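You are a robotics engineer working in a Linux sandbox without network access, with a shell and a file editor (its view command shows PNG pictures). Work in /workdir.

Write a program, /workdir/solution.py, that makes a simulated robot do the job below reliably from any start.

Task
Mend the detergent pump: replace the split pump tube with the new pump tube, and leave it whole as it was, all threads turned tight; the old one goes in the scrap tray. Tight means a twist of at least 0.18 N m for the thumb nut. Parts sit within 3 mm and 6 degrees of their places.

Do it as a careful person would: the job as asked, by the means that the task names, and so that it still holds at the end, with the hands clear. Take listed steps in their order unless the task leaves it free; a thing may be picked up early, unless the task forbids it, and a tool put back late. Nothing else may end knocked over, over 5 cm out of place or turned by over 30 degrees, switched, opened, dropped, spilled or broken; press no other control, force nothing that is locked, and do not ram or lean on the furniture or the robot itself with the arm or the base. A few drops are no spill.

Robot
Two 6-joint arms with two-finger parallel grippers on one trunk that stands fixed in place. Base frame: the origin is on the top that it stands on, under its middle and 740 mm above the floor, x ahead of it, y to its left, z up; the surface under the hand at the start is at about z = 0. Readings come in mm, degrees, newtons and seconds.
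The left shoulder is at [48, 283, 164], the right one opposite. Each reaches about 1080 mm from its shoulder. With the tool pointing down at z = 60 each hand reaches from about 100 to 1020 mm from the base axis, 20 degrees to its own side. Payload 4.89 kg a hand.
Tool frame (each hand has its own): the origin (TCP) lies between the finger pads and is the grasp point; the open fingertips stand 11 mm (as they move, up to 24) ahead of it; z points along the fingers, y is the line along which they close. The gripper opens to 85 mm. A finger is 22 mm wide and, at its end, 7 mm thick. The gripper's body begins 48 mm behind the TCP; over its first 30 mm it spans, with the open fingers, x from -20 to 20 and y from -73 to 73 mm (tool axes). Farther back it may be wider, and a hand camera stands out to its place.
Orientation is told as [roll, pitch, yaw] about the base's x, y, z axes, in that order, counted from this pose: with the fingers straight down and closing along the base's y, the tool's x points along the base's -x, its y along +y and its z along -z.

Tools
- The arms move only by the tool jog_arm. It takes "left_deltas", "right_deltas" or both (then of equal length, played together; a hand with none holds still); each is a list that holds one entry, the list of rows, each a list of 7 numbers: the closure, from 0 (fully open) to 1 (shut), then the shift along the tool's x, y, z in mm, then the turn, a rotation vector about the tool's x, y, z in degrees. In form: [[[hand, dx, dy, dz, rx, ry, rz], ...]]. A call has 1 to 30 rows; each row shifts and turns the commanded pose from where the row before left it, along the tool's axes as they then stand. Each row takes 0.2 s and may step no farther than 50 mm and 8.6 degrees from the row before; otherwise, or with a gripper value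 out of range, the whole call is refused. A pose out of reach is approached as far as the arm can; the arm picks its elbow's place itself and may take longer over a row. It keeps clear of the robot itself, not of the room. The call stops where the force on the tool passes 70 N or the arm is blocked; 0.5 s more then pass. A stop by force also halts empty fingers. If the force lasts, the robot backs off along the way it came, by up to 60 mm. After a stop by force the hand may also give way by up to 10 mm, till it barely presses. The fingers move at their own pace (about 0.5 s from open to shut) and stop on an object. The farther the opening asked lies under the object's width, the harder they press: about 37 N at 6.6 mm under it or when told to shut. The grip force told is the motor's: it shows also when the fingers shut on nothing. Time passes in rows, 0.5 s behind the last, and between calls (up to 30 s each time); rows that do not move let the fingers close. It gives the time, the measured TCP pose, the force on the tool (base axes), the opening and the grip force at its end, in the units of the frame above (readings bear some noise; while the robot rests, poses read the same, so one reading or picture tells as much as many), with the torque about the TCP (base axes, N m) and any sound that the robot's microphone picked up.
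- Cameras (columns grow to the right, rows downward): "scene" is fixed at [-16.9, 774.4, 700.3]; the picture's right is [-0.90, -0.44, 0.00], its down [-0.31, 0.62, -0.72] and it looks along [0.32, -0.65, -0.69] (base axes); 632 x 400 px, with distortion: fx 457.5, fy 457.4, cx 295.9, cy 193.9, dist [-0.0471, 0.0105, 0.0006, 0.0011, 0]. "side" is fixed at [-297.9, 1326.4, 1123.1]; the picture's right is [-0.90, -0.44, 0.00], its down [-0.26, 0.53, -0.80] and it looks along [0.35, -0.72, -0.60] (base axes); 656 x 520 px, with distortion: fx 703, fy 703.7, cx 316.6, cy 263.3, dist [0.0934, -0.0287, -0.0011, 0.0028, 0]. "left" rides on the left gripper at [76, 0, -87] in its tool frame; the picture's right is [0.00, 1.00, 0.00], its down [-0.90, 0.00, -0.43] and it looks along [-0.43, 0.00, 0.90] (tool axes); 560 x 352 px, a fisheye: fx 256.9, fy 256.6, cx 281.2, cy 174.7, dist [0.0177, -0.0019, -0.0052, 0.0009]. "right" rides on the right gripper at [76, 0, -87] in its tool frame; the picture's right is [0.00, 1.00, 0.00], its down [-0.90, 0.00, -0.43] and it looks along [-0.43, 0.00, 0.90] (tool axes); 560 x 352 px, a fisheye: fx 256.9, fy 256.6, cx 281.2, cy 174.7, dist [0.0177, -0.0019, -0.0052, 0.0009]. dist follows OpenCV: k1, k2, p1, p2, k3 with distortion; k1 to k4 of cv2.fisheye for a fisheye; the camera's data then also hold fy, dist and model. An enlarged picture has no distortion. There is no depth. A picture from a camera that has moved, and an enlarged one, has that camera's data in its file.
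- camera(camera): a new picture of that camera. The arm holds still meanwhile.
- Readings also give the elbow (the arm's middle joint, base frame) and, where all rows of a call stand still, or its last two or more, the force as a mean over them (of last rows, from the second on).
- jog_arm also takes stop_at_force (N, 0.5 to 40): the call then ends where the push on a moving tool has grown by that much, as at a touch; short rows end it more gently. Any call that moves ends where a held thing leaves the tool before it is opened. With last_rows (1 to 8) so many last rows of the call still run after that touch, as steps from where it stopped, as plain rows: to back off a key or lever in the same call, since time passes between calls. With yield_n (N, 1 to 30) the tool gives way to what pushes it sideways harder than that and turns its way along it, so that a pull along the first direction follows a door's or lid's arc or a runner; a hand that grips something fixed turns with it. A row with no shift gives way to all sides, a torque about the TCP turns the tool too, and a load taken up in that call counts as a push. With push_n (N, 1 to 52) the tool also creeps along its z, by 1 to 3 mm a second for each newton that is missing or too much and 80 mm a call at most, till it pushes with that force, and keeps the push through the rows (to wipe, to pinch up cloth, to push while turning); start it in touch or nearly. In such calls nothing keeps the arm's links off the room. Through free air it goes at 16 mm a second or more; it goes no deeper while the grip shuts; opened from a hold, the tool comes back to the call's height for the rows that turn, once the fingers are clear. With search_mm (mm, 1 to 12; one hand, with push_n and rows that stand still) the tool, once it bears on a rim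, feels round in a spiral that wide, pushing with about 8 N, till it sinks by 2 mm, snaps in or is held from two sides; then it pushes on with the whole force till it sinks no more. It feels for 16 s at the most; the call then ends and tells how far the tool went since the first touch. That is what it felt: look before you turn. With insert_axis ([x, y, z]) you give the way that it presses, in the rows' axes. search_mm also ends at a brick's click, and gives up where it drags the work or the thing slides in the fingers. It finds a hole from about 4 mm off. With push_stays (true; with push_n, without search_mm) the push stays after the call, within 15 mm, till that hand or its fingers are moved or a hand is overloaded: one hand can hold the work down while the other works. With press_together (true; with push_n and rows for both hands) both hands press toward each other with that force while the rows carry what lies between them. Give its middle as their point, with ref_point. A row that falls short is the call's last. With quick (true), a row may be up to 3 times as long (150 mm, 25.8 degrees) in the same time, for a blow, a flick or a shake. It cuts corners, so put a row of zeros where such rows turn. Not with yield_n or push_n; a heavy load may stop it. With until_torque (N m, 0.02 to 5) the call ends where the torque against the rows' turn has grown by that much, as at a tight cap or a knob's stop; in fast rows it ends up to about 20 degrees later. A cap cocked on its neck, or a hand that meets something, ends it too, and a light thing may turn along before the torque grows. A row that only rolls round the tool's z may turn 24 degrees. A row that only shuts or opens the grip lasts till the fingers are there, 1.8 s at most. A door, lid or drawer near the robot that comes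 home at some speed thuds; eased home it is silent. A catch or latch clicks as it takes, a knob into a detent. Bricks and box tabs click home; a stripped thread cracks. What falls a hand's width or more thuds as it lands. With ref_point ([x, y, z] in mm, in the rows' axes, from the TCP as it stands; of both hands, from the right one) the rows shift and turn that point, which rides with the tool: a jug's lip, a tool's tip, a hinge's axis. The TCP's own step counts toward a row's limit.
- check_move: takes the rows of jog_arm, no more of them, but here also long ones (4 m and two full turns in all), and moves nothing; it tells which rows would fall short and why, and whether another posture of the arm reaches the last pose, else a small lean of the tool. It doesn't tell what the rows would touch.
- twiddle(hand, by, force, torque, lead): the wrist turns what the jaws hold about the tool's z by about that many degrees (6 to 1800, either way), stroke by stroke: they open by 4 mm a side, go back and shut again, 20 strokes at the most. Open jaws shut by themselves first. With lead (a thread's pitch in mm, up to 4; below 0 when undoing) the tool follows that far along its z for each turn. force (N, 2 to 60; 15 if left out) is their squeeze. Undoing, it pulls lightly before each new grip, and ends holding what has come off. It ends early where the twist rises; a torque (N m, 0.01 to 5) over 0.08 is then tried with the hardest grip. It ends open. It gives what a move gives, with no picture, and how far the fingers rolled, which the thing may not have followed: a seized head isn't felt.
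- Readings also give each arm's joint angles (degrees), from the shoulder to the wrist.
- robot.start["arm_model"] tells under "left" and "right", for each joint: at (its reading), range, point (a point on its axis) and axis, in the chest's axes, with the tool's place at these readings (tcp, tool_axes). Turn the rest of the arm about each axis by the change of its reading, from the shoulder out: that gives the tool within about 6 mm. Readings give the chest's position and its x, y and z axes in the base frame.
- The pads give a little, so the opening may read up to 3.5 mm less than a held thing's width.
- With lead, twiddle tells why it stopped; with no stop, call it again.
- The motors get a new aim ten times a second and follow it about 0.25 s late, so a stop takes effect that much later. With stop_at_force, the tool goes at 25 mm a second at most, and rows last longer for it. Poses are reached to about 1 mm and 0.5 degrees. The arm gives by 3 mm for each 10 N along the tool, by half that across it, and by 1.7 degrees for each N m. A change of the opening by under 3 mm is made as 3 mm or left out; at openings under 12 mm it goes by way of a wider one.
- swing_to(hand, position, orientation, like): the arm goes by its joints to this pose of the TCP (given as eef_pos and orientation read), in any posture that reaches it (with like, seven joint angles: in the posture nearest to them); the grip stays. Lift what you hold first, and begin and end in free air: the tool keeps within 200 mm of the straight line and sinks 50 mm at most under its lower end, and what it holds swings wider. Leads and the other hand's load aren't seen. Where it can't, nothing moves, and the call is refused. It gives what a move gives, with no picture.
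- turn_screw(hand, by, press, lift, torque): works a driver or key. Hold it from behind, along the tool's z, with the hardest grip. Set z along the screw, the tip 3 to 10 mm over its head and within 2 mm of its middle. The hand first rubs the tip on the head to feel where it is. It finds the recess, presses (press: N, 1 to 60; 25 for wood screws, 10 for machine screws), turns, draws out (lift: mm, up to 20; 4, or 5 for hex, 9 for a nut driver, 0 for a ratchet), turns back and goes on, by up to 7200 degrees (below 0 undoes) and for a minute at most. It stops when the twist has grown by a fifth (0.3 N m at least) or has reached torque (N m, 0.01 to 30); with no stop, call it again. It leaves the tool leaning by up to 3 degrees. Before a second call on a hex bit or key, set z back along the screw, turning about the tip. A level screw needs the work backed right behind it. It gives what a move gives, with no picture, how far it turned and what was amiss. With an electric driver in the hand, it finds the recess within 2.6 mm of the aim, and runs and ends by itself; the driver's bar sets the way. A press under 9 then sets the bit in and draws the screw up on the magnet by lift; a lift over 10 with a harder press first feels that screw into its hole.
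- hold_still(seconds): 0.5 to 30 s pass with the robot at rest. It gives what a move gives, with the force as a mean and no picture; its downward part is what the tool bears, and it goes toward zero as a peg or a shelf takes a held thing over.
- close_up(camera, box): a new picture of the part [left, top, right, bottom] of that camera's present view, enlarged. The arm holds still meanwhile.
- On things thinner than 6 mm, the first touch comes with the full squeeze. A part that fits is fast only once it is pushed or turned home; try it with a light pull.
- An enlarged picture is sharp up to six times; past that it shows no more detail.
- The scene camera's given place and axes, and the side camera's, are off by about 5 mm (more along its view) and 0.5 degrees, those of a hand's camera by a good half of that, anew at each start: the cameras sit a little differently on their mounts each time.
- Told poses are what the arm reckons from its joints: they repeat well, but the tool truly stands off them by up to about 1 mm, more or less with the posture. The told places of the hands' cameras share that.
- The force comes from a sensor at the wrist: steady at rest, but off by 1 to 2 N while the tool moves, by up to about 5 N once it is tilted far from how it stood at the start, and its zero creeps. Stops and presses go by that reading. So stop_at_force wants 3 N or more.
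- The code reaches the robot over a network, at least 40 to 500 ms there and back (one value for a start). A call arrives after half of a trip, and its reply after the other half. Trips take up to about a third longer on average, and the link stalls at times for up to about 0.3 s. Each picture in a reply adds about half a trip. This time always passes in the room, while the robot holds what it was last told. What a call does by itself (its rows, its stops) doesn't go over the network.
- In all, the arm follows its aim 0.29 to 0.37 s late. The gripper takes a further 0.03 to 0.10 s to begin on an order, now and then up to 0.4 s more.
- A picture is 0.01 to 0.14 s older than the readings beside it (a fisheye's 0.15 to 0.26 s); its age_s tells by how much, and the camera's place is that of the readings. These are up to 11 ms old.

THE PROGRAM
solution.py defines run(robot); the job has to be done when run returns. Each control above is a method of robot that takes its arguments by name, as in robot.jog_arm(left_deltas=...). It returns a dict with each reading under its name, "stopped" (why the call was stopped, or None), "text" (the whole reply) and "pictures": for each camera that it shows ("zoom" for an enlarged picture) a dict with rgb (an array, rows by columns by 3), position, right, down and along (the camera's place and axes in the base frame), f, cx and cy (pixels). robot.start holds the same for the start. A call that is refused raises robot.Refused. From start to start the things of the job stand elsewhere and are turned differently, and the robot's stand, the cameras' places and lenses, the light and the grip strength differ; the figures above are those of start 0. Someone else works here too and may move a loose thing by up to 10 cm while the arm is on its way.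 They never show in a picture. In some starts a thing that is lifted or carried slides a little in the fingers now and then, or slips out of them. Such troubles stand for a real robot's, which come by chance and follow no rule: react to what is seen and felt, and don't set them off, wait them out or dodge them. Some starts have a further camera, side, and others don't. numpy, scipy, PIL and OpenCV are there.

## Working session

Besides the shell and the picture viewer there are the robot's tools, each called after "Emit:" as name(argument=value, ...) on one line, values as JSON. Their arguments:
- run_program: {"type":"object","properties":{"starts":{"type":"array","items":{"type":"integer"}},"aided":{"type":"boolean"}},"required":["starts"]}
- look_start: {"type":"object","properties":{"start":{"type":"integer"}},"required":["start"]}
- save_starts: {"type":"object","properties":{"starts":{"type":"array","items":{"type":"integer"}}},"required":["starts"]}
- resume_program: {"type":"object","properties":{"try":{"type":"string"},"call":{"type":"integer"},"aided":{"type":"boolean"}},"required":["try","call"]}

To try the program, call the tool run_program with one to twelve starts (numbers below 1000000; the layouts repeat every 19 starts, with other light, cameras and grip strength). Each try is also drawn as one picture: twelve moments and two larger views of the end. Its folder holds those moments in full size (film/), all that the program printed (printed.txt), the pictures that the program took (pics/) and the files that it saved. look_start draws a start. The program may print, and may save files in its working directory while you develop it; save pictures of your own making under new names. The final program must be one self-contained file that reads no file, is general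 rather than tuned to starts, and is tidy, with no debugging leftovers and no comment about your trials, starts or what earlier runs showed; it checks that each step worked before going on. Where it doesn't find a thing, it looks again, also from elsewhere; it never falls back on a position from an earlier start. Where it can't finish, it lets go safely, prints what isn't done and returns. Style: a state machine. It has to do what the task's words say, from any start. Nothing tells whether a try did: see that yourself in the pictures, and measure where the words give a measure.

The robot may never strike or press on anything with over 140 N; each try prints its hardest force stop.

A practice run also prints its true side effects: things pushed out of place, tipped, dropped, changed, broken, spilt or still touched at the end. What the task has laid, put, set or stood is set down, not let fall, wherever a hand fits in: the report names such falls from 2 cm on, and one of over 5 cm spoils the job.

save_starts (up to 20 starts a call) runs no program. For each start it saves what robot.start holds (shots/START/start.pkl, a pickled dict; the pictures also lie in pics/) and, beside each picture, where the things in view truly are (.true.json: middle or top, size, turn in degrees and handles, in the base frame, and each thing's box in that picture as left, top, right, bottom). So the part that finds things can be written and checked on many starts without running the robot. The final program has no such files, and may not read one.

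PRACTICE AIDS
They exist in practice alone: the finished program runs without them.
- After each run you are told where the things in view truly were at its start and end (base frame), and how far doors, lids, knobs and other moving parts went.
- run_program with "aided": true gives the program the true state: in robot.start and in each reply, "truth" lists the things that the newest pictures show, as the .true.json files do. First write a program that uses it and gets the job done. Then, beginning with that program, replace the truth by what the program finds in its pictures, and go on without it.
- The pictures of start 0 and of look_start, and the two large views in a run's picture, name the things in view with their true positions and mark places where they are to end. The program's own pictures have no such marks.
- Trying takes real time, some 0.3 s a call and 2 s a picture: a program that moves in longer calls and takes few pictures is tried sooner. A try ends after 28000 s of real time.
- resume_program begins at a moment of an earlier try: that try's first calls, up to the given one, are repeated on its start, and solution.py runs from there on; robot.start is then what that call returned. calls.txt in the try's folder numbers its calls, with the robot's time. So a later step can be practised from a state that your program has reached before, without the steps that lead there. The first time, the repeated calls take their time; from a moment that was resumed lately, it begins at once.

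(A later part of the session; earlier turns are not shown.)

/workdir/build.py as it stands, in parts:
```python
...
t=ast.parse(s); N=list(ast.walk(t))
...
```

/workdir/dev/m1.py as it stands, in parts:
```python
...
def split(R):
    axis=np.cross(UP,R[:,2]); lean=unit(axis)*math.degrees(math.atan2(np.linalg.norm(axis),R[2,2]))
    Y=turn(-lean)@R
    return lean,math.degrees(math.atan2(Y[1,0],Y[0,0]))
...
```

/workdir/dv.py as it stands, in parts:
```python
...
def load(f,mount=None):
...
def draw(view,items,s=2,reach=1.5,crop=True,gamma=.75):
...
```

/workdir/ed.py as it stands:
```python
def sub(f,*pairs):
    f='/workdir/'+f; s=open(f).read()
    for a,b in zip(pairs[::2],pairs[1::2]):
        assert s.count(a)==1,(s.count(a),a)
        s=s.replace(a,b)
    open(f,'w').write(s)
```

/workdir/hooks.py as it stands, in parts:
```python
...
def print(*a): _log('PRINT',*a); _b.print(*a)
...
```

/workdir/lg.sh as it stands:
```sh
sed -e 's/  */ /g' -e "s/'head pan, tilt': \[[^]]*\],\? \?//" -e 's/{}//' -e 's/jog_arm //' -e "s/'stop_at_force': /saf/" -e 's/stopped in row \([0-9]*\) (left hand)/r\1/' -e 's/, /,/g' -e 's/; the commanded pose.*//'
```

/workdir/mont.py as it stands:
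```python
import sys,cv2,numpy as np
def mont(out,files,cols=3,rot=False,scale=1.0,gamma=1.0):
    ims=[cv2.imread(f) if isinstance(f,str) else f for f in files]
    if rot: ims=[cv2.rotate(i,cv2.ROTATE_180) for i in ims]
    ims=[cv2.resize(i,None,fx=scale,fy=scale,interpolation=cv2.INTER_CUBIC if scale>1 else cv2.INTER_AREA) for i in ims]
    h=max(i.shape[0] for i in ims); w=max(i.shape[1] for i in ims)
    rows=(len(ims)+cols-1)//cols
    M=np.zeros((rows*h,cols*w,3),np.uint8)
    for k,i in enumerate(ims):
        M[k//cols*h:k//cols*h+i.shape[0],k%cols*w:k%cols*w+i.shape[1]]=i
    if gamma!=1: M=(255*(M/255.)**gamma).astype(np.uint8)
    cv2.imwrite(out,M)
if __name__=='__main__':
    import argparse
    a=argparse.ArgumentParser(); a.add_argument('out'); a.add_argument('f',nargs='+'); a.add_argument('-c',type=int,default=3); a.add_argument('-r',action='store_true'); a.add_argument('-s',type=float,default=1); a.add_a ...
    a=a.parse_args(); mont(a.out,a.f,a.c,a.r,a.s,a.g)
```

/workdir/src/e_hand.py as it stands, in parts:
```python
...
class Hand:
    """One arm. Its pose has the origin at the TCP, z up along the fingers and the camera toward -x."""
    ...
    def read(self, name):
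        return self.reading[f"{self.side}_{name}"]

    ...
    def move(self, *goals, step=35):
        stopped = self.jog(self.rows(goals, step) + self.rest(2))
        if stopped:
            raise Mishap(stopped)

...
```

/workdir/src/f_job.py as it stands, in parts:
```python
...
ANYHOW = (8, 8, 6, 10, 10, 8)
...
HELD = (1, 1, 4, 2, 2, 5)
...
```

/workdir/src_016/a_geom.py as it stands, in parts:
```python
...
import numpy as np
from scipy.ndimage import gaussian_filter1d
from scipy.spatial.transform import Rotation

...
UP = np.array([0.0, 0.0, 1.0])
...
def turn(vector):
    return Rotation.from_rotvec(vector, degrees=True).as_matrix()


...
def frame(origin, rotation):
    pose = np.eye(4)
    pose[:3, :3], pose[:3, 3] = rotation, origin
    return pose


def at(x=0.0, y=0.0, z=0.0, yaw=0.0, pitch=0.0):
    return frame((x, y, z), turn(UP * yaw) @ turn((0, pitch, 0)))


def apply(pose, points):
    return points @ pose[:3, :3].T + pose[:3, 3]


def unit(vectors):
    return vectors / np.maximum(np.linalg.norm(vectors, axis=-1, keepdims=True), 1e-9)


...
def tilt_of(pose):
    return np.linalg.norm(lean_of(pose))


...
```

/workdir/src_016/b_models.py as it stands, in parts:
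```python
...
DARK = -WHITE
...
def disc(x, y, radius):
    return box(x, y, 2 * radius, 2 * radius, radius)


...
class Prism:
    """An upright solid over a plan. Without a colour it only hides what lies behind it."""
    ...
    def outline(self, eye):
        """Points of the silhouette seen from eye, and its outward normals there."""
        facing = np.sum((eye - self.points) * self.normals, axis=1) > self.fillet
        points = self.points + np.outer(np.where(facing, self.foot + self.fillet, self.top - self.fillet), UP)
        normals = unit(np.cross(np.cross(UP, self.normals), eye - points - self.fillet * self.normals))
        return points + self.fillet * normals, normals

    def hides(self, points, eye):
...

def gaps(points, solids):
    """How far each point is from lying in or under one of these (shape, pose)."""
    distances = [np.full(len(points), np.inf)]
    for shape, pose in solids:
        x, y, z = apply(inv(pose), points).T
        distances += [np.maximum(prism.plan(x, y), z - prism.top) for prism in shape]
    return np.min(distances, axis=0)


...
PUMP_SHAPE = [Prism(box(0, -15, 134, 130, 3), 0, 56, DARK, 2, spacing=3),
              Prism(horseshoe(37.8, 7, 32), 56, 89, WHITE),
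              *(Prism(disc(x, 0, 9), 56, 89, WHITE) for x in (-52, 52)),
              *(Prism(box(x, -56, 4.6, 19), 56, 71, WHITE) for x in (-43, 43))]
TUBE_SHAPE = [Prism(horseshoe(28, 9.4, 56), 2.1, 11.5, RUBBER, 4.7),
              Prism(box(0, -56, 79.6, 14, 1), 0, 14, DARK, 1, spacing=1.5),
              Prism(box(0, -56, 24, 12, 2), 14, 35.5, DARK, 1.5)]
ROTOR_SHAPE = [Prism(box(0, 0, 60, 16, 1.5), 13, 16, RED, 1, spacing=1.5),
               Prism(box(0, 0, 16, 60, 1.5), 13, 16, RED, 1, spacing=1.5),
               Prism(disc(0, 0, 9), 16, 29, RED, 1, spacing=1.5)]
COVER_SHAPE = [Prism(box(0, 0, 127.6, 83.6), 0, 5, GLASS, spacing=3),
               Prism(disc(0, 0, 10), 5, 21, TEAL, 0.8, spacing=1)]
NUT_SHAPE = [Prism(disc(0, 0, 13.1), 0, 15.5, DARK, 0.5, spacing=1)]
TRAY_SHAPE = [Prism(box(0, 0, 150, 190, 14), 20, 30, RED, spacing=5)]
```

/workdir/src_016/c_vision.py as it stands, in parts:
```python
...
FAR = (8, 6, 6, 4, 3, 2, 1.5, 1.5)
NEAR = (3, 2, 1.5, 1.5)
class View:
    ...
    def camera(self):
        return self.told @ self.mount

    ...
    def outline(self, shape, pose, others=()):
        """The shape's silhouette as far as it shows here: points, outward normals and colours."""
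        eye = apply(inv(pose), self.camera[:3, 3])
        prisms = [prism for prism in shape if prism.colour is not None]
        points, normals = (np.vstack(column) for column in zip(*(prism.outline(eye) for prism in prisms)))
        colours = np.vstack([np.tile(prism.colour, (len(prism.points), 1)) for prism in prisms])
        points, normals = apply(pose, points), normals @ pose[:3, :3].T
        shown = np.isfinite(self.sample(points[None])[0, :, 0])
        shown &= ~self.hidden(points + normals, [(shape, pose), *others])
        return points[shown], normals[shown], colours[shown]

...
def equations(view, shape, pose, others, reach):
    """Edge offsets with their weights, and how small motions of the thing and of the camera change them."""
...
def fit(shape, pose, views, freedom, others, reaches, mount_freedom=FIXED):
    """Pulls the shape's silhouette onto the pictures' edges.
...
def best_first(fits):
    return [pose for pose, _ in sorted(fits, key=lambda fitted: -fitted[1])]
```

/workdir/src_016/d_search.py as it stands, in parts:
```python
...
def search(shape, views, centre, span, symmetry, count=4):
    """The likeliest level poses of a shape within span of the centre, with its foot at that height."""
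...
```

Emit:
resume_program(try="026_start7", call=175, aided=true)

```text
start 7: the program ran to its end; ended at 658 s after 16 calls; force stops 0; side effects: dp tube is still touched; picture: runs/027_start7/film.png
truly, at the start (base frame, mm): pump body middle [261.0, 111.0, 53.0], turned -90.0 degrees; new pump tube middle [230.0, 361.0, 24.0], turned -119.0 degrees; pump rotor middle [276.0, 111.0, 73.0], turned -90.0 degrees; pump cover middle [276.0, 111.0, 100.0], turned -90.0 degrees; thumb nut middle [276.0, 163.0, 103.0], turned -90.0 degrees; thumb nut middle [276.0, 59.0, 103.0], turned -90.0 degrees; split pump tube middle [252.0, 111.0, 74.0], turned -90.0 degrees; scrap top [334.0, -213.0, 4.0], turned -116.0 degrees; pump leaflet middle [608.0, 70.0, 133.0], turned -90.0 degrees; scrap tray middle [334.0, -213.0, 15.0], turned -116.0 degrees; spares board middle [332.0, 361.0, 4.0], turned -93.0 degrees
truly, at the end (base frame, mm): pump body middle [258.0, 112.0, 53.0], turned -89.0 degrees; new pump tube middle [292.0, 10.0, 118.0], turned -135.0 degrees; pump rotor middle [410.0, 44.0, 15.0], turned -45.0 degrees; pump cover middle [356.0, 479.0, 16.0], turned -45.0 degrees; thumb nut middle [198.0, -67.0, 9.0], turned -20.0 degrees; thumb nut middle [204.0, -3.0, 9.0], turned 24.0 degrees; split pump tube middle [327.0, -209.0, 20.0], turned -116.0 degrees; scrap top [334.0, -213.0, 4.0], turned -116.0 degrees; scrap tray middle [334.0, -213.0, 15.0], turned -116.0 degrees; pump leaflet middle [608.0, 70.0, 133.0], turned -90.0 degrees; spares board middle [332.0, 361.0, 4.0], turned -93.0 degrees
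644.0 [227.7, 309.5, 114.7] [ 0.8  1.2 -0.8] 24.0 30.8 [([258.0, 112.0, 53.0], 0, [0.0, 105.0]), ([238.0, 304.0, 58.0], 37, [9.0, 107.0])]
646.5 [245.4, 248.4, 174.2] [ 0.7  0.8 -0.5] 24.0 30.3 [([258.0, 112.0, 53.0], 0, [0.0, 105.0]), ([256.0, 243.0, 117.0], 37, [68.0, 167.0])]
648.7 [264.3, 187.2, 174.2] [0.7 3.5 1.5] 24.0 30.9 [([258.0, 112.0, 53.0], 0, [0.0, 105.0]), ([262.0, 193.0, 112.0], 62, [50.0, 175.0])]
650.9 [283.8, 125.0, 173.3] [-0.2  2.3 -0.8] 24.0 30.9 [([258.0, 112.0, 53.0], 0, [0.0, 105.0]), ([260.0, 148.0, 120.0], 104, [58.0, 183.0])]
653.0 [303.3, 63.5, 173.7] [ 0.8  1.3 -0.2] 24.0 31.5 [([258.0, 112.0, 53.0], 0, [0.0, 105.0]), ([272.0, 93.0, 130.0], 122, [70.0, 189.0])]
655.2 [321.3, 3.1, 173.2] [-0.8  4.2  0.2] 24.0 30.7 [([258.0, 112.0, 53.0], 0, [0.0, 105.0]), ([290.0, 34.0, 130.0], 124, [72.0, 189.0])]
657.4 [331.4, -30.4, 146.1] [0.9 0.9 0.4] 23.7 30.9 [([258.0, 112.0, 53.0], 0, [0.0, 105.0]), ([292.0, 10.0, 118.0], 154, [75.0, 160.0])]
```

```bash
cd /workdir && cat > sl.py <<'E'
import glob,re,sys
skip=('013','014','015','017','018','020','021','024','025','027')
n=0
for f in sorted(glob.glob('runs/*/log.txt')):
    if f[5:8] in skip or f[5:8]<sys.argv[1]: continue
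    n+=1
    L=open(f).read().splitlines(); st=''; t0=None
    for i,l in enumerate(L):
        if l.startswith('STATE'): st=' '.join(l.split()[1:-2])
        m=re.search(r' t ([\d.]+) (\[[^]]*\])',l)
        if m and st.startswith(('take','unscrew')): t0=float(m.group(1)); w=re.search(r' w ([\d.]+)',l).group(1)
        if 'held thing left' in l:
            key=st.split()[-1]; tl=next((re.search(r'tilt (\d+)',x).group(1) for x in L[i:] if 'FIT' in x and key in x and 'tilt' in x),None)
            print(f[5:-8],'SLIP',st,'w',w,'dt %.0f'%(float(m.group(1))-t0),m.group(2),'tilt after',tl)
        m=re.search(r'FIT (.*) HELD \[(\d+)\].*tilt (\d+)',l)
        if m and int(m.group(3))>=5 and 'HELD [%s]'%m.group(2) not in L[i-1]: print(f[5:-8],'SWING',st,'w',w,m.group(3))
print(n,'runs')
E
python3 sl.py 002; ls runs | cut -c1-3 | uniq -c | tr '\n' ' '
cat > t1.py <<'E'
import pickle,glob,cv2,numpy as np
out=[]
for f in sorted(glob.glob('runs/026_start1/p*.pkl')):
    if int(f[-7:-4])<47: continue
    p=pickle.load(open(f,'rb'))
    if p.get('model')=='fisheye': continue
    d=np.array([221,-130,13])-p['position']; z=d@p['along']; u=p['cx']+p['f']*(d@p['right'])/z; v=p['cy']+p['f']*(d@p['down'])/z
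    im=cv2.imdecode(p['rgb'],1); r=int(p['f']*22/z)
    if r<u<im.shape[1]-r and r<v<im.shape[0]-r: out.append(cv2.resize(im[int(v)-r:int(v)+r,int(u)-r:int(u)+r],(300,300)))
print(len(out))
if out: cv2.imwrite('v_t1.png',(255*(np.hstack(out[:3])[...,::-1]/255)**0.6).astype('uint8'))
E
python3 t1.py
```

```text
011_start0 SWING carry new tube w 12.1 8
012_start22 SWING carry cover w 19.9 28
012_start24 SWING carry cover w 20.0 26
012_start28 SWING carry split tube w 12.0 5
012_start34 SWING carry cover w 20.0 12
012_start34 SWING carry split tube w 11.9 5
012_start36 SWING carry new tube w 12.2 6
016_start47 SLIP carry cover w 19.8 dt 4 [96.2, 29.1, 162.2] tilt after 0
      1 002       1 003       1 004       1 005       1 006      12 007       1 008       6 009       3 010      12 011      12 012       1 013       1 014      11 015      12 016       6 017      12 018      12 019      12 020       1 021      12 022      12 023       1 024       1 025      12 026       1 027 36Traceback (most recent call last):
  File "/workdir/sl.py", line 14, in <module>
    print(f[5:-8],'SLIP',st,'w',w,'dt %.0f'%(float(m.group(1))-t0),m.group(2),'tilt after',tl)
                                                   ^^^^^^^
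AttributeError: 'NoneType' object has no attribute 'group'
```

```bash
cd /workdir && sed -i "s/if 'held thing left' in l:/if m and ('held thing left' in l):/; s/skip=('013','014','015',/skip=('013','014','015',/" sl.py && python3 sl.py 002; grep -l "slipped\|left the tool" runs/0{06,08,09,10,11,12}_*/printed.txt | tr '\n' ' '; python3 t1.py; ls v_t1.png
```

```text
011_start0 SWING carry new tube w 12.1 8
012_start22 SWING carry cover w 19.9 28
012_start24 SWING carry cover w 20.0 26
012_start28 SWING carry split tube w 12.0 5
012_start34 SWING carry cover w 20.0 12
012_start34 SWING carry split tube w 11.9 5
012_start36 SWING carry new tube w 12.2 6
016_start47 SLIP carry cover w 19.8 dt 4 [96.2, 29.1, 162.2] tilt after 0
016_start47 SWING carry cover w 19.8 19
016_start47 SWING insert cover w 19.8 19
016_start56 SLIP insert new tube w 12.1 dt 20 [256.9, 13.2, 122.2] tilt after 1
019_start57 SWING carry new tube w 12.0 8
019_start62 SLIP set_aside second thumb nut w 25.6 dt 8 [294.2, 131.4, 180.1] tilt after 0
019_start62 SLIP carry cover w 20.0 dt 4 [155.5, 120.1, 179.6] tilt after 0
019_start65 SWING carry split tube w 12.0 5
019_start65 SLIP discard split tube w 12.0 dt 8 [337.3, -266.4, 181.1] tilt after 163
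022_start71 SLIP carry cover w 20.0 dt 4 [277.6, 180.7, 130.6] tilt after 0
022_start74 SWING carry new tube w 11.9 7
022_start76 SWING carry new tube w 12.0 8
023_start89 SLIP set_aside new tube w 24.0 dt 9 [251.9, 196.6, 132.2] tilt after 1
023_start90 SLIP lift cover w 20.1 dt 2 [259.2, -16.6, 141.9] tilt after 0
026_start0 SWING carry new tube w 12.1 9
026_start1 SLIP set_aside first thumb nut w 26.0 dt 7 [275.8, -108.4, 100.4] tilt after 90
026_start15 SWING carry rotor w 18.1 15
026_start17 SWING carry new tube w 12.0 6
026_start7 SWING carry new tube w 24.0 159
026_start7 SLIP set_aside new tube w 24.0 dt 50 [285.5, 584.3, 71.7] tilt after 163
94 runs
runs/012_start21/printed.txt runs/012_start22/printed.txt runs/012_start24/printed.txt runs/012_start26/printed.txt runs/012_start28/printed.txt runs/012_start30/printed.txt runs/012_start32/printed.txt runs/012_start33/printed.txt runs/012_start34/printed.txt runs/012_start35/printed.txt runs/012_start36/printed.txt runs/012_start37/printed.txt 36
v_t1.png
```

View /workdir/v_t1.png

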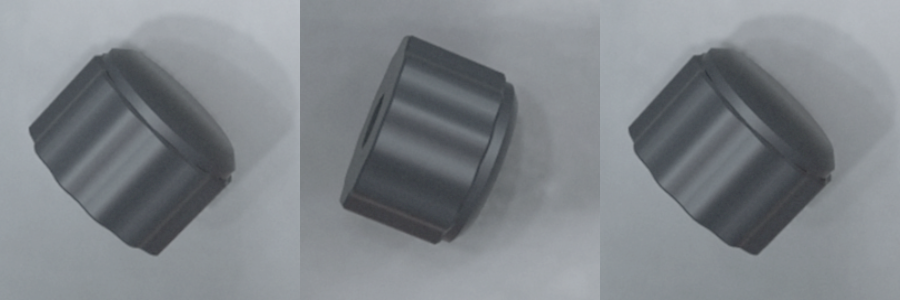

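```bash
cd /workdir && cp -r src src_023 && cat > res7.py <<'E'
def run(robot):
    for side in ('left','right'): robot.start['pictures'][side]=robot.camera(camera=side)['pictures'][side]
    h=Hand(robot,'left'); h.closure=1.0
    for d in ((0,0,35),(0,0,35),(20,-60,0),(0,60,0),(0,-60,0)):
        try: h.move(at(*d)@h.pose)
        except Mishap as m: print(m)
        r=robot.camera(camera='left')
        print(h.reading['time'],h.read('eef_pos'),h.force,h.opening,h.read('grip_force'),[(t['centre'],t['tilt'],t.get('foot_top_z')) for t in r['truth'] if t['name'] in('new pump tube',)])
E
python3 build.py res7.py; for f in runs/02[23]_*/log.txt; do echo -n "$(echo $f | cut -c15-16): "; grep -A1 "STATE lift new tube" $f | grep jog | sed -e 's/.*t [0-9.]* \(\[[^]]*\]\) \(\[[^]]*\]\).* w \([0-9.]*\) .* J6 \([-0-9.]*\).*/\2 w\3 J\4;/' | tr -d '\n'; echo; done | paste - - 
```

```text
UNUSED LOCAL search {'score'}
longest line 122
1080 lines
69: [-1.0, 32.9, -0.1] w12.1 J-14.8;[-0.3, -0.4, 1.7] w12.1 J-61.6;	70: [-0.3, 34.0, 45.2] w23.9 J6.3;[-0.3, -0.3, -104.9] w12.2 J-84.8;
71: [-2.2, 33.1, 4.7] w12.0 J-5.1;[-0.3, 0.0, -59.3] w12.0 J-2.7;	72: [-1.7, 32.6, -36.5] w11.9 J-37.8;[0.2, 0.0, 0.6] w11.9 J-41.6;
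73: [1.3, 33.1, 7.1] w12.0 J-10.7;[0.1, 0.0, -90.7] w12.0 J-34.7;	74: [-5.6, 2.4, 24.9] w11.9 J-23.9;
75: [-1.5, 32.4, -17.5] w11.9 J-26.3;[0.3, -0.2, 0.4] w11.9 J-35.4;	76: [-8.0, 38.6, 54.7] w12.0 J4.6;[0.0, 0.0, -59.5] w12.0 J5.2;
77: [-1.7, -0.1, 104.1] w12.1 J88.3;	78: [-0.3, -0.3, -5.2] w12.2 J-23.1;
79: [1.3, -0.3, -46.1] w12.0 J-61.9;	80: [-0.1, 32.4, 17.8] w11.9 J1.7;[-0.1, 0.0, -45.7] w11.9 J-7.9;
78: [-0.5, -0.4, -5.4] w12.2 J-23.5;	81: [1.9, 32.4, -3.0] w12.0 J-14.8;[-0.1, -0.2, -14.8] w12.0 J-9.9;
82: [-0.3, 34.1, -41.8] w23.9 J-39.3;[0.0, 0.0, -134.9] w12.0 J-77.8;	83: [0.9, 33.5, -28.1] w24.2 J-27.7;[0.2, -0.1, -149.9] w12.1 J-108.0;
84: [0.2, 34.1, -6.9] w23.9 J-14.9;[0.2, 0.0, -104.3] w12.0 J-91.2;	85: [-1.6, 32.3, -42.9] w12.0 J-46.2;[0.0, -0.1, 0.3] w12.0 J-39.3;
86: [-1.3, 0.5, 64.7] w12.2 J53.9;	87: [-0.7, 34.5, -22.0] w23.9 J-31.7;[0.2, -0.2, -149.8] w12.0 J-105.6;
88: [-1.2, 32.9, 0.4] w12.1 J-14.7;[-0.3, 0.1, 14.9] w12.1 J-30.4;	89: [-0.5, 34.0, 44.8] w24.0 J6.1;[0.0, -0.2, -98.1] w12.1 J-80.0;
90: [-1.5, 33.0, 4.7] w11.9 J-4.5;[0.1, 0.1, -59.9] w11.9 J-2.9;	91: [-1.8, 32.8, -36.9] w11.8 J-38.0;[-0.2, 0.1, 0.1] w11.8 J-42.5;
```

Emit:
resume_program(try="026_start7", call=175, aided=true)

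```text
start 7: the program ran to its end; ended at 653 s after 12 calls; force stops 0; side effects: dp tube is still touched; picture: runs/028_start7/film.png
truly, at the start (base frame, mm): pump body middle [261.0, 111.0, 53.0], turned -90.0 degrees; new pump tube middle [230.0, 361.0, 24.0], turned -119.0 degrees; pump rotor middle [276.0, 111.0, 73.0], turned -90.0 degrees; pump cover middle [276.0, 111.0, 100.0], turned -90.0 degrees; thumb nut middle [276.0, 163.0, 103.0], turned -90.0 degrees; thumb nut middle [276.0, 59.0, 103.0], turned -90.0 degrees; split pump tube middle [252.0, 111.0, 74.0], turned -90.0 degrees; scrap top [334.0, -213.0, 4.0], turned -116.0 degrees; pump leaflet middle [608.0, 70.0, 133.0], turned -90.0 degrees; scrap tray middle [334.0, -213.0, 15.0], turned -116.0 degrees; spares board middle [332.0, 361.0, 4.0], turned -93.0 degrees
truly, at the end (base frame, mm): pump body middle [258.0, 112.0, 53.0], turned -89.0 degrees; new pump tube middle [235.0, 311.0, 109.0], turned -119.0 degrees; pump cover middle [356.0, 479.0, 16.0], turned -45.0 degrees; thumb nut middle [198.0, -67.0, 9.0], turned -20.0 degrees; thumb nut middle [204.0, -3.0, 9.0], turned 24.0 degrees; split pump tube middle [327.0, -209.0, 20.0], turned -116.0 degrees; scrap top [334.0, -213.0, 4.0], turned -116.0 degrees; spares board middle [332.0, 361.0, 4.0], turned -93.0 degrees
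643.6 [208.3, 371.2, 135.2] [ 1.2  1.2 -0.9] 24.0 30.5 [([214.0, 370.0, 75.0], 53, [16.0, 133.0])]
645.6 [208.5, 371.3, 170.7] [ 1.   1.5 -0.6] 24.0 30.7 [([215.0, 370.0, 110.0], 53, [51.0, 169.0])]
647.7 [228.2, 311.2, 169.8] [ 0.4  1.2 -0.4] 24.0 30.8 [([234.0, 310.0, 109.0], 53, [51.0, 168.0])]
649.9 [228.5, 371.4, 170.6] [ 0.6  1.  -0.8] 24.0 30.8 [([234.0, 370.0, 110.0], 53, [51.0, 169.0])]
652.1 [228.5, 311.5, 169.8] [ 0.6  1.4 -0.3] 24.0 30.5 [([234.0, 311.0, 109.0], 53, [50.0, 168.0])]
```

```bash
cd /workdir && python3 - <<'E'
import pickle,glob
f=sorted(glob.glob('shots/*/start.pkl'))[0]; s=pickle.load(open(f,'rb')); m=s['arm_model']['left']
for k in ('at','range','point','axis'): print(k,m[k])
print(m['tcp'])
for run,n,name in (('026_start1',47,'nut'),('026_start7',200,'new pump'),('019_start65',170,'split')):
    for f in sorted(glob.glob('runs/%s/p*.pkl'%run)):
        if int(f[-7:-4])<n: continue
        p=pickle.load(open(f,'rb')); t=[t for t in p['truth'] if name in t['name'] and t['tilt']>60]
        if t: print(f,t); break
E
cat dv.py | head -40; grep "FIT thumb nut ANYHOW" runs/026_start1/log.txt | awk '{ if ($0 ~ /q 0\.[4-9]/) print}' | sh lg.sh | cut -c1-150 | head -8;  grep "FIT tube ANYHOW \[[0-9]*, [0-9]*\]" runs/026_start7/log.txt | sh lg.sh | cut -c1-150 | head -8
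```

```text
at [4.97, 7.56, 0.0, 94.03, 101.62, 89.98, 4.98]
range [[-170.0, 170.0], [-95.0, 112.0], [0.0, 0.0], [2.0, 164.0], [-66.0, 273.0], [-170.0, 170.0], [-175.0, 175.0]]
point [[60.0, 420.0, 0.0], [48.0, 282.5, 0.0], [48.0, 282.5, 0.0], [115.1, 408.2, 421.3], [497.7, 374.9, 342.6], [486.7, 248.4, 342.6], [586.3, 239.7, 242.6]]
axis [[0.0, 0.0, -1.0], [0.0866, 0.9962, 0.0], [0.0, 0.0, 0.0], [0.0866, 0.9962, 0.0], [-0.0866, -0.9962, 0.0], [0.9962, -0.0866, 0.0005], [-0.0005, 0.0004, 1.0]]
[586.4, 239.6, 100.6]
runs/026_start1/p052.pkl [{'name': 'thumb nut', 'centre': [221.0, -130.0, 13.0], 'size': [27.0, 26.0, 18.0], 'yaw': -48.0, 'tilt': 90, 'foot_top_z': [0.0, 26.0]}]
runs/026_start7/p202.pkl [{'name': 'new pump tube', 'centre': [268.0, 528.0, 9.0], 'size': [80.0, 116.0, 35.0], 'yaw': -66.0, 'tilt': 163, 'foot_top_z': [-24.0, 43.0]}]
runs/019_start65/p174.pkl [{'name': 'split pump tube', 'centre': [337.0, -203.0, 13.0], 'size': [80.0, 116.0, 35.0], 'yaw': 84.0, 'tilt': 163, 'foot_top_z': [-20.0, 47.0]}]
import pickle,glob,numpy as np,cv2,re,os,time
src=''.join(open(f).read() for f in sorted(glob.glob('/workdir/src/[a-y]_*.py')))
exec(compile(src,'src','exec'))
from mont import mont
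np.set_printoptions(precision=2,suppress=True,linewidth=170)
FL=np.diag([-1.,1,-1,1])
def load(f,mount=None):
    p=pickle.load(open(f,'rb'))
    if p['rgb'].ndim<3: p['rgb']=cv2.imdecode(p['rgb'],1)
    if mount is None: mount=p.get('mount')
    if 'hand' in p: H=p['hand']
    elif 'tool' in p: H=p['tool']@FL
    else:
        C=frame(p['position'],np.column_stack([p[k] for k in ('right','down','along')]))
        H=C@inv(frame((76,0,-87),np.array([[0,1,0],[-.902,0,-.431],[-.431,0,.902]]).T))@FL
    return View(p,H,p.get('w',85),np.eye(4) if mount is None else mount)
def tp(truth,name,k=0):
    t=[x for x in truth if x['name']==name][k]
    dy={'pump body':15,'new pump tube':23.5,'split pump tube':23.5}.get(name,0)
    return at(*t['centre'],t['yaw'])@at(0,dy,-t['size'][2]/2)
def sp(P): return np.r_[P[:3,3],yaw_of(P),lean_of(P)[:2]]
def draw(view,items,s=2,reach=1.5,crop=True,gamma=.75):
    im=cv2.resize(np.ascontiguousarray(view.picture['rgb'][:,:,::-1]),None,fx=s,fy=s,interpolation=cv2.INTER_CUBIC)
    im=(255*(im/255.)**gamma).astype(np.uint8); A=[]
    for i,(shape,pose) in enumerate(items):
        if all(p.colour is None for p in shape): continue
        P,N,C=view.outline(shape,pose,items[:i]+items[i+1:])
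        if not len(P): continue
        d,c=view.edges(P,N,C,reach)
        u,v=view.pixels(P); u2,v2=view.pixels(P+N*d[:,None]*3)
        f=lambda a,b:(int(((a+.5)*s-.5)*16),int(((b+.5)*s-.5)*16))
        for k in range(len(P)):
            col=(0,0,255) if c[k]<.75 else (0,255,0) if abs(d[k])<.5*reach else (0,200,255)
            cv2.circle(im,f(u[k],v[k]),20,col,-1,cv2.LINE_AA,4)
            if c[k]>=.75: cv2.line(im,f(u[k],v[k]),f(u2[k],v2[k]),(255,0,255),1,cv2.LINE_AA,4)
        if i==0: A=np.c_[u,v]*s
    if crop and len(A):
        a=np.maximum(A.min(0)-25,0).astype(int); b=(A.max(0)+25).astype(int); im=im[a[1]:b[1],a[0]:b[0]]
    return im
 FIT thumb nut ANYHOW [60,62,64] q 0.74 [ 216.1 -135.8 -3.9 -0.1 -11.4 14.3] moved [ -2.3 -5.4 -3.9 -0.1 -11.4 14.3] ERR [-4.9 -5.8 -7.9 47.9] tilt 90
 FIT thumb nut ANYHOW [60,62,64] q 0.49 [278. 35. -0.6 0.3 0.6 1.8] moved [ 4.5 2.9 -0.6 0.3 0.6 1.8] ERR [-98. -36. -94.6 118.3] tilt 0
 FIT thumb nut ANYHOW [60,62,64] q 0.42 [ 292.7 -180.9 2.7 0.2 -3.4 -6.6] moved [ 4.3 -5.6 2.7 0.2 -3.4 -6.6] ERR [ 71.7 -50.9 -1.3 48.2] tilt 90
 FIT thumb nut ANYHOW [60,62,64] q 0.80 [408.1 47.8 49.9 0. -18.9 -11.4] moved [ 2.1 -1.9 -6.1 0. -18.9 -11.4] ERR [ 32.1 -23.2 -44.1 118. ] tilt 0
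 FIT thumb nut ANYHOW [60,62,64] q 0.45 [359.8 -26.9 59.9 -0.2 0.4 7. ] moved [-6.1 1. 3.9 -0.2 0.4 7. ] ERR [-16.2 -97.9 -34.1 117.8] tilt 0
 FIT thumb nut ANYHOW [60,62,64] q 0.61 [397. 44.4 75.1 -0.3 -10.7 -8.4] moved [ -1.5 -2.7 0.1 -0.3 -10.7 -8.4] ERR [ 21. -26.6 -18.9 117.7] tilt 0
 FIT thumb nut ANYHOW [60,62,64] q 0.44 [351.9 -28.4 75. -0.3 7.2 12.9] moved [-6.6 -0.5 -0. -0.3 7.2 12.9] ERR [-24.1 -99.4 -19. 117.7] tilt 0
 FIT thumb nut ANYHOW [60,62,64] q 0.58 [345.3 -31. 96.5 -1.2 19.9 3.3] moved [ 4.3 4.4 2.5 -1.2 19.9 3.3] ERR [ -30.7 -102. 2.5 116.8] tilt 0
 FIT tube ANYHOW [154,157] q 0.89 [ 250.1 349.1 6.3 -118.7 0.8 0.1] moved [-2.1 -0.4 -1.5 0.5 -0.5 0.5] ERR [-0.5 -0.5 -0.2 0.3] tilt 1
 FIT tube ANYHOW [205,208] q 0.05 [296.7 625.8 -0.3 -11.5 1.6 0.2] moved [ 0.3 -4.7 -0.3 3.3 1.5 0.6] ERR [ 7.2 88.3 8.2 54.5] tilt 163
 FIT tube ANYHOW [217,220] q 0.57 [244.6 517.6 1.3 113.9 -2.3 7.6] moved [ 0.7 -2.5 2.7 -0.1 3.1 -0.1] ERR [-44.8 -20. 9.8 179.9] tilt 163
 FIT tube ANYHOW [234,237] q 0.57 [244.8 517.6 2.8 113.8 -4.4 11.6] moved [ 0. -0. 1.5 -0.1 4.4 0.3] ERR [-44.7 -19.9 11.3 179.8] tilt 163
 FIT tube ANYHOW [251,254] q 0.49 [244.8 517.7 2.9 113.5 -4.8 12.6] moved [ 0.1 0.1 0.1 -0.3 1.1 -0. ] ERR [-44.7 -19.9 11.4 179.5] tilt 163
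 FIT tube ANYHOW [263,266] q 0.85 [245.7 518.1 6.2 113.7 6.1 -14.5] moved [ 0.5 -2.3 2.3 -0.1 -3.8 1.8] ERR [-43.8 -19.4 14.7 179.7] tilt 163
 FIT tube ANYHOW [288,291] q 0.85 [245.8 518.1 6.9 113.6 6.1 -15. ] moved [-0.1 -0.4 0.7 -0. -0.5 0.2] ERR [-43.7 -19.4 15.4 179.6] tilt 163
 FIT tube ANYHOW [313,316] q 0.85 [245.9 517.9 6.6 113.7 6.2 -14.8] moved [-0.3 0.1 -0.3 0. 0.1 -0.2] ERR [-43.6 -19.7 15.1 179.7] tilt 163
```

```bash
cd /workdir && python3 - <<'E'
import json,glob
for f in sorted(glob.glob('shots/*/pics/*scene.true.json'))[:2]:
    d=json.load(open(f)); d=d if isinstance(d,list) else list(d.values())[0]
    print([t for t in d if 'leaflet' in str(t)])
from ed import sub
sub('src/a_geom.py',"from scipy.ndimage import gaussian_filter1d\n","from scipy.linalg import null_space\nfrom scipy.ndimage import gaussian_filter1d\nfrom scipy.spatial import ConvexHull\n")
sub('src/b_models.py',
'''        facing = np.sum((eye - self.points) * self.normals, axis=1) > self.fillet
        points = self.points + np.outer(np.where(facing, self.foot + self.fillet, self.top - self.fillet), UP)
        normals = unit(np.cross(np.cross(UP, self.normals), eye - points - self.fillet * self.normals))
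''','''        facing = np.sum((eye - self.points) * self.normals, axis=1) > self.fillet
        heights = np.where(facing == (eye[2] > 0), self.foot + self.fillet, self.top - self.fillet)
        points = self.points + np.outer(heights, UP)
        normals = unit(np.cross(np.cross(eye[2] * UP, self.normals), eye - points - self.fillet * self.normals))
''',
'''def gaps(points, solids):''','''class Knob(Prism):
    """A convex turned solid with a profile of (radius, height) pairs. Its silhouette holds from the side too."""

    def __init__(self, radius, top, colour, profile):
        super().__init__(disc(0, 0, radius), 0, top, colour, 0.5, spacing=1)
        self.surface = np.vstack([ring * self.normals + z * UP for ring, z in profile])

    def outline(self, eye):
        across = null_space(eye[None])
        hull = ConvexHull(unit(self.surface - eye) @ across)
        return self.surface[hull.simplices].mean(axis=1), hull.equations[:, :2] @ across.T


def gaps(points, solids):''',
"NUT_SHAPE = [Prism(disc(0, 0, 13.1), 0, 15.5, DARK, 0.5, spacing=1)]",
"NUT_SHAPE = [Knob(13.1, 15.5, DARK, [*((13.2 - (z - 7.5) ** 2 / 400, z) for z in np.linspace(0, 15, 11)),\n                                     (12, 16.4), (10, 17.8), (7.5, 18.4), (5, 18.8), (2.5, 19)])]")
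E
cat > t2.py <<'E'
from dv import *
tum=[at(0,0,13,yaw,90)@at(z=-9) for yaw in range(0,360,30)]
fs=[f for f in sorted(glob.glob('runs/026_start1/p*.pkl')) if int(f[-7:-4])>64]
V=[load(f) for f in fs[:14]]
V=[v for v in V if v.picture.get('model')!='fisheye' and np.linalg.norm(v.picture['hand'][:2,3]-(221,-130))<20][:2]
g=at(216.1,-135.8,-3.9)
R=[fit(NUT_SHAPE,g@t,V,ANYHOW,(),FAR) for t in (np.eye(4),*tum)]
for P,q in R: print('%.2f'%q,apply(P,9*UP),P[:3,2],P[:3,0])
P=best_first(R)[0]
ims=[draw(v,[(NUT_SHAPE,P)],s=3) for v in V]
V=[load('runs/026_start7/p%d.pkl'%n) for n in (217,220)]
g=at(244.6,517.6,1.3,113.9)
R=[fit(TUBE_SHAPE,g@t,V,ANYHOW,(),FAR) for t in (np.eye(4),frame(5*UP,turn((-17,0,0))),frame(18*UP,turn((-17,0,0))@turn((0,180,0))))]
for P,q in R: print('%.2f'%q,apply(P,np.array([0,-23.5,17.5])),tilt_of(P))
ims+=[draw(v,[(TUBE_SHAPE,R[2][0])],s=2) for v in V]
cv2.imwrite('v_t2.png',np.hstack([cv2.resize(i,(int(i.shape[1]*380/i.shape[0]),380),interpolation=cv2.INTER_AREA) for i in ims]))
E
python3 t2.py
```

```text
0.43 [ 220.43 -133.62    6.58] [0.1  0.15 0.98] [ 0.99 -0.01 -0.1 ]
0.70 [ 221.69 -131.48    9.5 ] [0.73 0.67 0.14] [ 0.17  0.03 -0.99]
0.76 [ 221.72 -131.23   10.71] [0.72 0.68 0.14] [ 0.12  0.09 -0.99]
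0.77 [ 221.66 -131.2    10.48] [0.71 0.69 0.14] [ 0.09  0.11 -0.99]
0.38 [ 222.   -133.02   -0.29] [-0.04  0.97  0.22] [ 0.01  0.22 -0.98]
0.52 [ 220.46 -130.25   11.14] [-0.42  0.86  0.29] [-0.14  0.26 -0.96]
0.53 [ 218.39 -131.68   12.26] [-0.73  0.6   0.32] [-0.28  0.17 -0.95]
0.35 [ 219.49 -134.7    10.68] [-0.9  -0.2   0.38] [-0.38 -0.03 -0.92]
0.67 [ 221.93 -132.81    6.07] [-0.77 -0.62  0.13] [-0.11 -0.07 -0.99]
0.69 [ 221.76 -132.73    6.5 ] [-0.75 -0.64  0.13] [-0.08 -0.11 -0.99]
0.32 [ 211.37 -137.79   11.94] [-0.18 -0.98 -0.07] [ 0.01  0.07 -1.  ]
0.50 [ 217.47 -131.79    4.79] [ 0.61 -0.75  0.25] [ 0.15 -0.2  -0.97]
0.33 [ 216.01 -135.05    6.66] [ 0.83 -0.52  0.22] [ 0.18 -0.12 -0.98]
0.84 [261.91 525.22  30.12] 16.049633415399178
0.84 [261.86 525.19  30.3 ] 16.262417991690604
0.97 [267.82 527.76  10.37] 164.93200980989582Traceback (most recent call last):
  File "<stdin>", line 4, in <module>
TypeError: 'float' object is not iterable
```

View /workdir/v_t2.png

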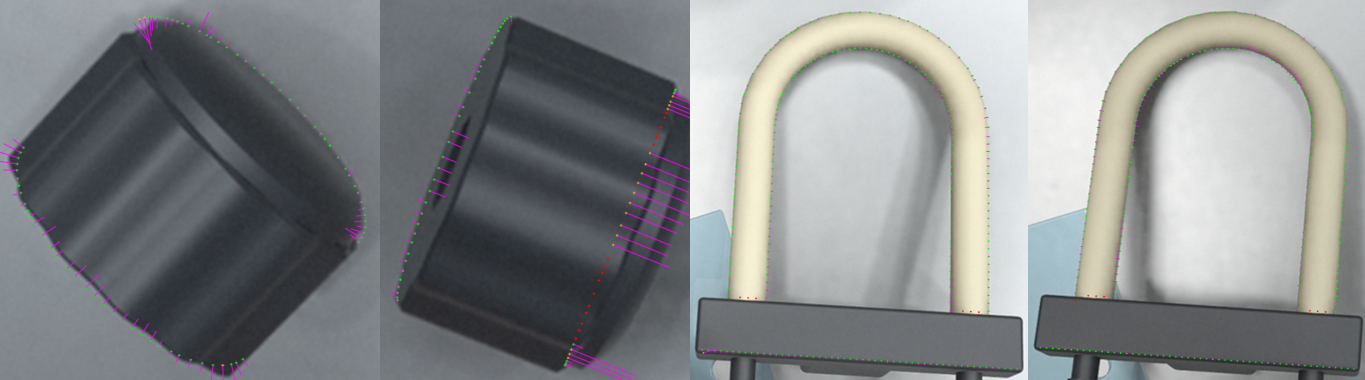

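```bash
cd /workdir && python3 - <<'E'
import pickle
print([t for t in pickle.load(open('runs/026_start1/p060.pkl','rb'))['truth'] if 'leaflet' in t['name']])
from ed import sub
sub('src/a_geom.py',"from scipy.ndimage import gaussian_filter1d\n","from scipy.linalg import null_space\nfrom scipy.ndimage import gaussian_filter1d\nfrom scipy.spatial import ConvexHull\n")
sub('src/b_models.py',
'''        facing = np.sum((eye - self.points) * self.normals, axis=1) > self.fillet
        points = self.points + np.outer(np.where(facing, self.foot + self.fillet, self.top - self.fillet), UP)
        normals = unit(np.cross(np.cross(UP, self.normals), eye - points - self.fillet * self.normals))
''','''        facing = np.sum((eye - self.points) * self.normals, axis=1) > self.fillet
        heights = np.where(facing == (eye[2] > 0), self.foot + self.fillet, self.top - self.fillet)
        points = self.points + np.outer(heights, UP)
        normals = unit(np.cross(np.cross(eye[2] * UP, self.normals), eye - points - self.fillet * self.normals))
''',
'''def gaps(points, solids):''','''class Knob(Prism):
    """A convex turned solid with a profile of (radius, height) pairs. Its silhouette holds from the side too."""

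    def __init__(self, radius, top, colour, profile):
        super().__init__(disc(0, 0, radius), 0, top, colour, 0.5, spacing=1)
        self.surface = np.vstack([ring * self.normals + z * UP for ring, z in profile])

    def outline(self, eye):
        across = null_space(eye[None])
        hull = ConvexHull(unit(self.surface - eye) @ across)
        return self.surface[hull.simplices].mean(axis=1), hull.equations[:, :2] @ across.T


def gaps(points, solids):''',
"NUT_SHAPE = [Prism(disc(0, 0, 13.1), 0, 15.5, DARK, 0.5, spacing=1)]",
"NUT_SHAPE = [Knob(13.1, 15.5, DARK, [*((13.2 - (z - 7.5) ** 2 / 400, z) for z in np.linspace(0, 15, 11)),\n                                     (12, 16.4), (10, 17.8), (7.5, 18.4), (5, 18.8), (2.5, 19)])]")
E
sed -i 's/380/300/g' t2.py; python3 t2.py
```

```text
[{'name': 'pump leaflet', 'centre': [593.0, 177.0, 133.0], 'size': [420.0, 193.0, 265.0], 'yaw': -84.0, 'tilt': 0, 'foot_top_z': [0.0, 265.0]}]Traceback (most recent call last):
  File "/workdir/t2.py", line 7, in <module>
    R=[fit(NUT_SHAPE,g@t,V,ANYHOW,(),FAR) for t in (np.eye(4),*tum)]
       ~~~^^^^^^^^^^^^^^^^^^^^^^^^^^^^^^^
  File "src", line 269, in fit
  File "src", line 245, in equations
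  File "src", line 230, in outline
IndexError: boolean index did not match indexed array along axis 0; size of axis is 77 but size of corresponding boolean axis is 97
```

View /workdir/v_t2.png

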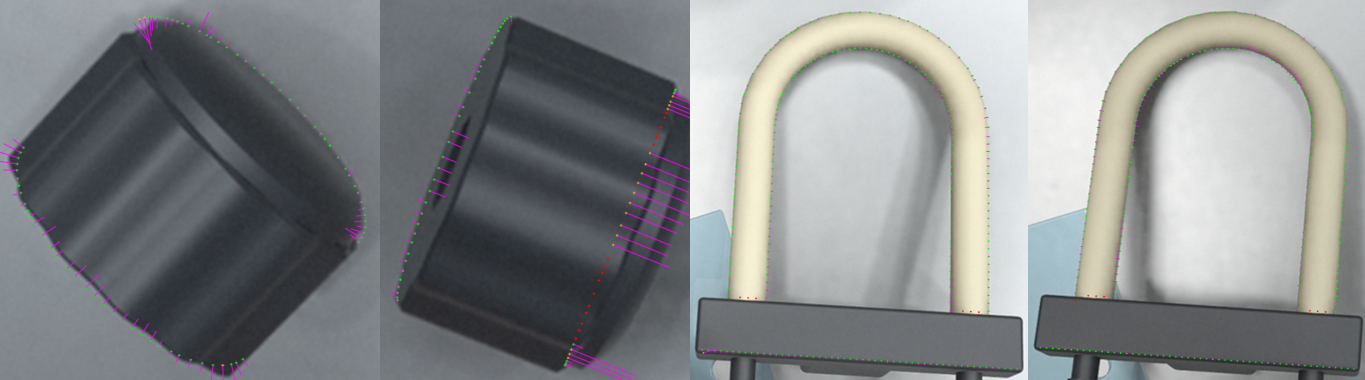

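```bash
cd /workdir && python3 - <<'E'
from ed import sub
sub('src/c_vision.py',
'''        prisms = [prism for prism in shape if prism.colour is not None]
        points, normals = (np.vstack(column) for column in zip(*(prism.outline(eye) for prism in prisms)))
        colours = np.vstack([np.tile(prism.colour, (len(prism.points), 1)) for prism in prisms])
''','''        pieces = [np.broadcast_arrays(*prism.outline(eye), prism.colour) for prism in shape if prism.colour is not None]
        points, normals, colours = (np.vstack(column) for column in zip(*pieces))
''')
E
python3 t2.py
```

```text
0.45 [ 219.51 -133.29    9.12] [0.11 0.17 0.98] [ 0.99 -0.01 -0.11]
1.00 [ 221.34 -130.96   12.6 ] [0.75 0.66 0.01] [ 0.02 -0.01 -1.  ]
1.00 [ 221.34 -130.96   12.58] [0.75 0.66 0.  ] [ 0.01 -0.   -1.  ]
1.00 [ 221.34 -130.96   12.56] [0.74 0.67 0.  ] [ 0.01 -0.   -1.  ]
0.29 [ 221.59 -132.      7.07] [0.03 1.   0.06] [ 0.    0.06 -1.  ]
0.53 [ 218.47 -131.53   13.85] [-0.58  0.78  0.24] [-0.12  0.21 -0.97]
0.51 [ 218.8  -131.97   10.94] [-0.72  0.64  0.27] [-0.24  0.14 -0.96]
0.60 [ 220.29 -131.03   14.62] [-0.82 -0.57 -0.03] [ 0.05 -0.02 -1.  ]
0.75 [ 220.46 -130.77   15.52] [-0.75 -0.66 -0.04] [ 0.04  0.02 -1.  ]
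0.74 [ 220.41 -130.7    15.75] [-0.73 -0.69 -0.04] [ 0.03  0.03 -1.  ]
0.34 [ 221.16 -134.9     4.52] [ 0.07 -0.99 -0.11] [ 0.01  0.11 -0.99]
0.49 [ 221.76 -132.32    9.62] [ 0.42 -0.87 -0.26] [-0.13  0.22 -0.97]
0.55 [ 220.02 -133.24   11.46] [ 0.73 -0.63 -0.29] [-0.25  0.15 -0.96]
0.84 [261.91 525.22  30.12] 16.049633415399164
0.84 [261.86 525.19  30.3 ] 16.262417991690604
0.93 [267.3  527.55   9.65] 163.73400999816326
```

View /workdir/v_t2.png

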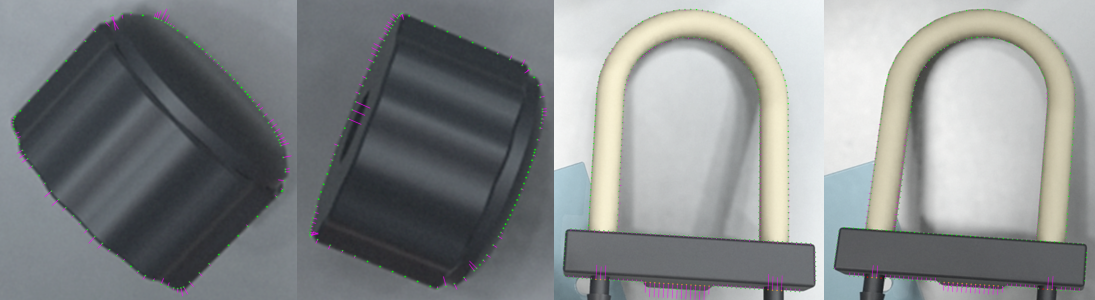

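```bash
cd /workdir && cat > t3.py <<'E'
from dv import *
import collections,sys
from multiprocessing import Pool
OLD=[Prism(disc(0,0,13.1),0,15.5,DARK,0.5,spacing=1)]
SH={'pump':PUMP_SHAPE,'split tube':TUBE_SHAPE,'new tube':TUBE_SHAPE,'rotor':ROTOR_SHAPE,'cover':COVER_SHAPE}
def one(d):
    out=[];seen=set()
    for l in open(d+'/log.txt'):
        m=re.match(r' FIT thumb nut (\w+) (\[[^]]*\]) q',l)
        if not m or m.group(1,2) in seen or m.group(1)=='ANYHOW': continue
        seen.add(m.group(1,2)); kind=m.group(1)
        V=[load('%s/p%03d.pkl'%(d,n)) for n in eval(m.group(2))]; p=V[-1].picture
        g=p['hand']@p['in_hand'] if kind=='HELD' else p['poses'][p['part']]
        oth=() if kind=='HELD' else [(SH.get(k,NUT_SHAPE),v) for k,v in p['poses'].items() if k not in(p['part'],'scrap tray')]
        T=[np.array(t['centre']) for t in p['truth'] if 'nut' in t['name']]
        if not T: continue
        r=[]
        for s in (OLD,NUT_SHAPE):
            P,q=fit(s,g,V,globals()[kind],oth,NEAR if kind=='SEATED' else FAR); e=min((apply(P,9*UP)-t for t in T),key=np.linalg.norm)
            r+=[q,np.linalg.norm(e[:2]),e[2],tilt_of(P)]
        out.append((kind,r))
    return out
D=collections.defaultdict(list)
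for o in Pool(4).map(one,sorted(glob.glob('runs/02[23]_*'))):
    for k,r in o: D[k].append(r)
for k,v in D.items():
    v=np.array(v); print(k,len(v))
    for i,n in enumerate(('q','xy','z','tilt')): print('  ',n,'old',np.percentile(v[:,i],[0,5,50,95,100]),'new',np.percentile(v[:,4+i],[0,5,50,95,100]))
E
OMP_NUM_THREADS=1 python3 t3.py
```

```text
HELD 140
   q old [0.57 0.65 0.98 1.   1.  ] new [0.57 0.63 0.98 1.   1.  ]
   xy old [0.12 0.28 0.77 1.41 1.81] new [0.1  0.23 0.77 1.52 1.75]
   z old [-0.95 -0.33  0.34  1.38  4.07] new [-1.54 -0.35  0.45  1.66  3.82]
   tilt old [0.02 0.11 0.42 1.18 2.87] new [0.03 0.07 0.37 1.23 2.63]
STANDING 94
   q old [0.   0.97 1.   1.   1.  ] new [0.   0.98 1.   1.   1.  ]
   xy old [ 0.1   0.3   0.79  1.7  82.66] new [ 0.04  0.31  0.77  1.74 82.66]
   z old [-0.38 -0.   -0.   -0.   -0.  ] new [-0.37 -0.   -0.    0.    0.  ]
   tilt old [0.   0.   0.   0.   3.14] new [0.   0.   0.   0.   3.14]
SEATED 46
   q old [0.76 0.82 0.92 0.98 0.99] new [0.8  0.82 0.93 0.97 0.98]
   xy old [0.18 0.23 0.83 1.67 2.23] new [0.09 0.25 0.79 1.73 2.22]
   z old [-1.65 -1.35 -0.87 -0.39 -0.3 ] new [-1.37 -1.16 -0.62  0.1   0.38]
   tilt old [0.16 0.21 0.59 0.99 1.45] new [0.06 0.23 0.45 0.88 1.26]
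```

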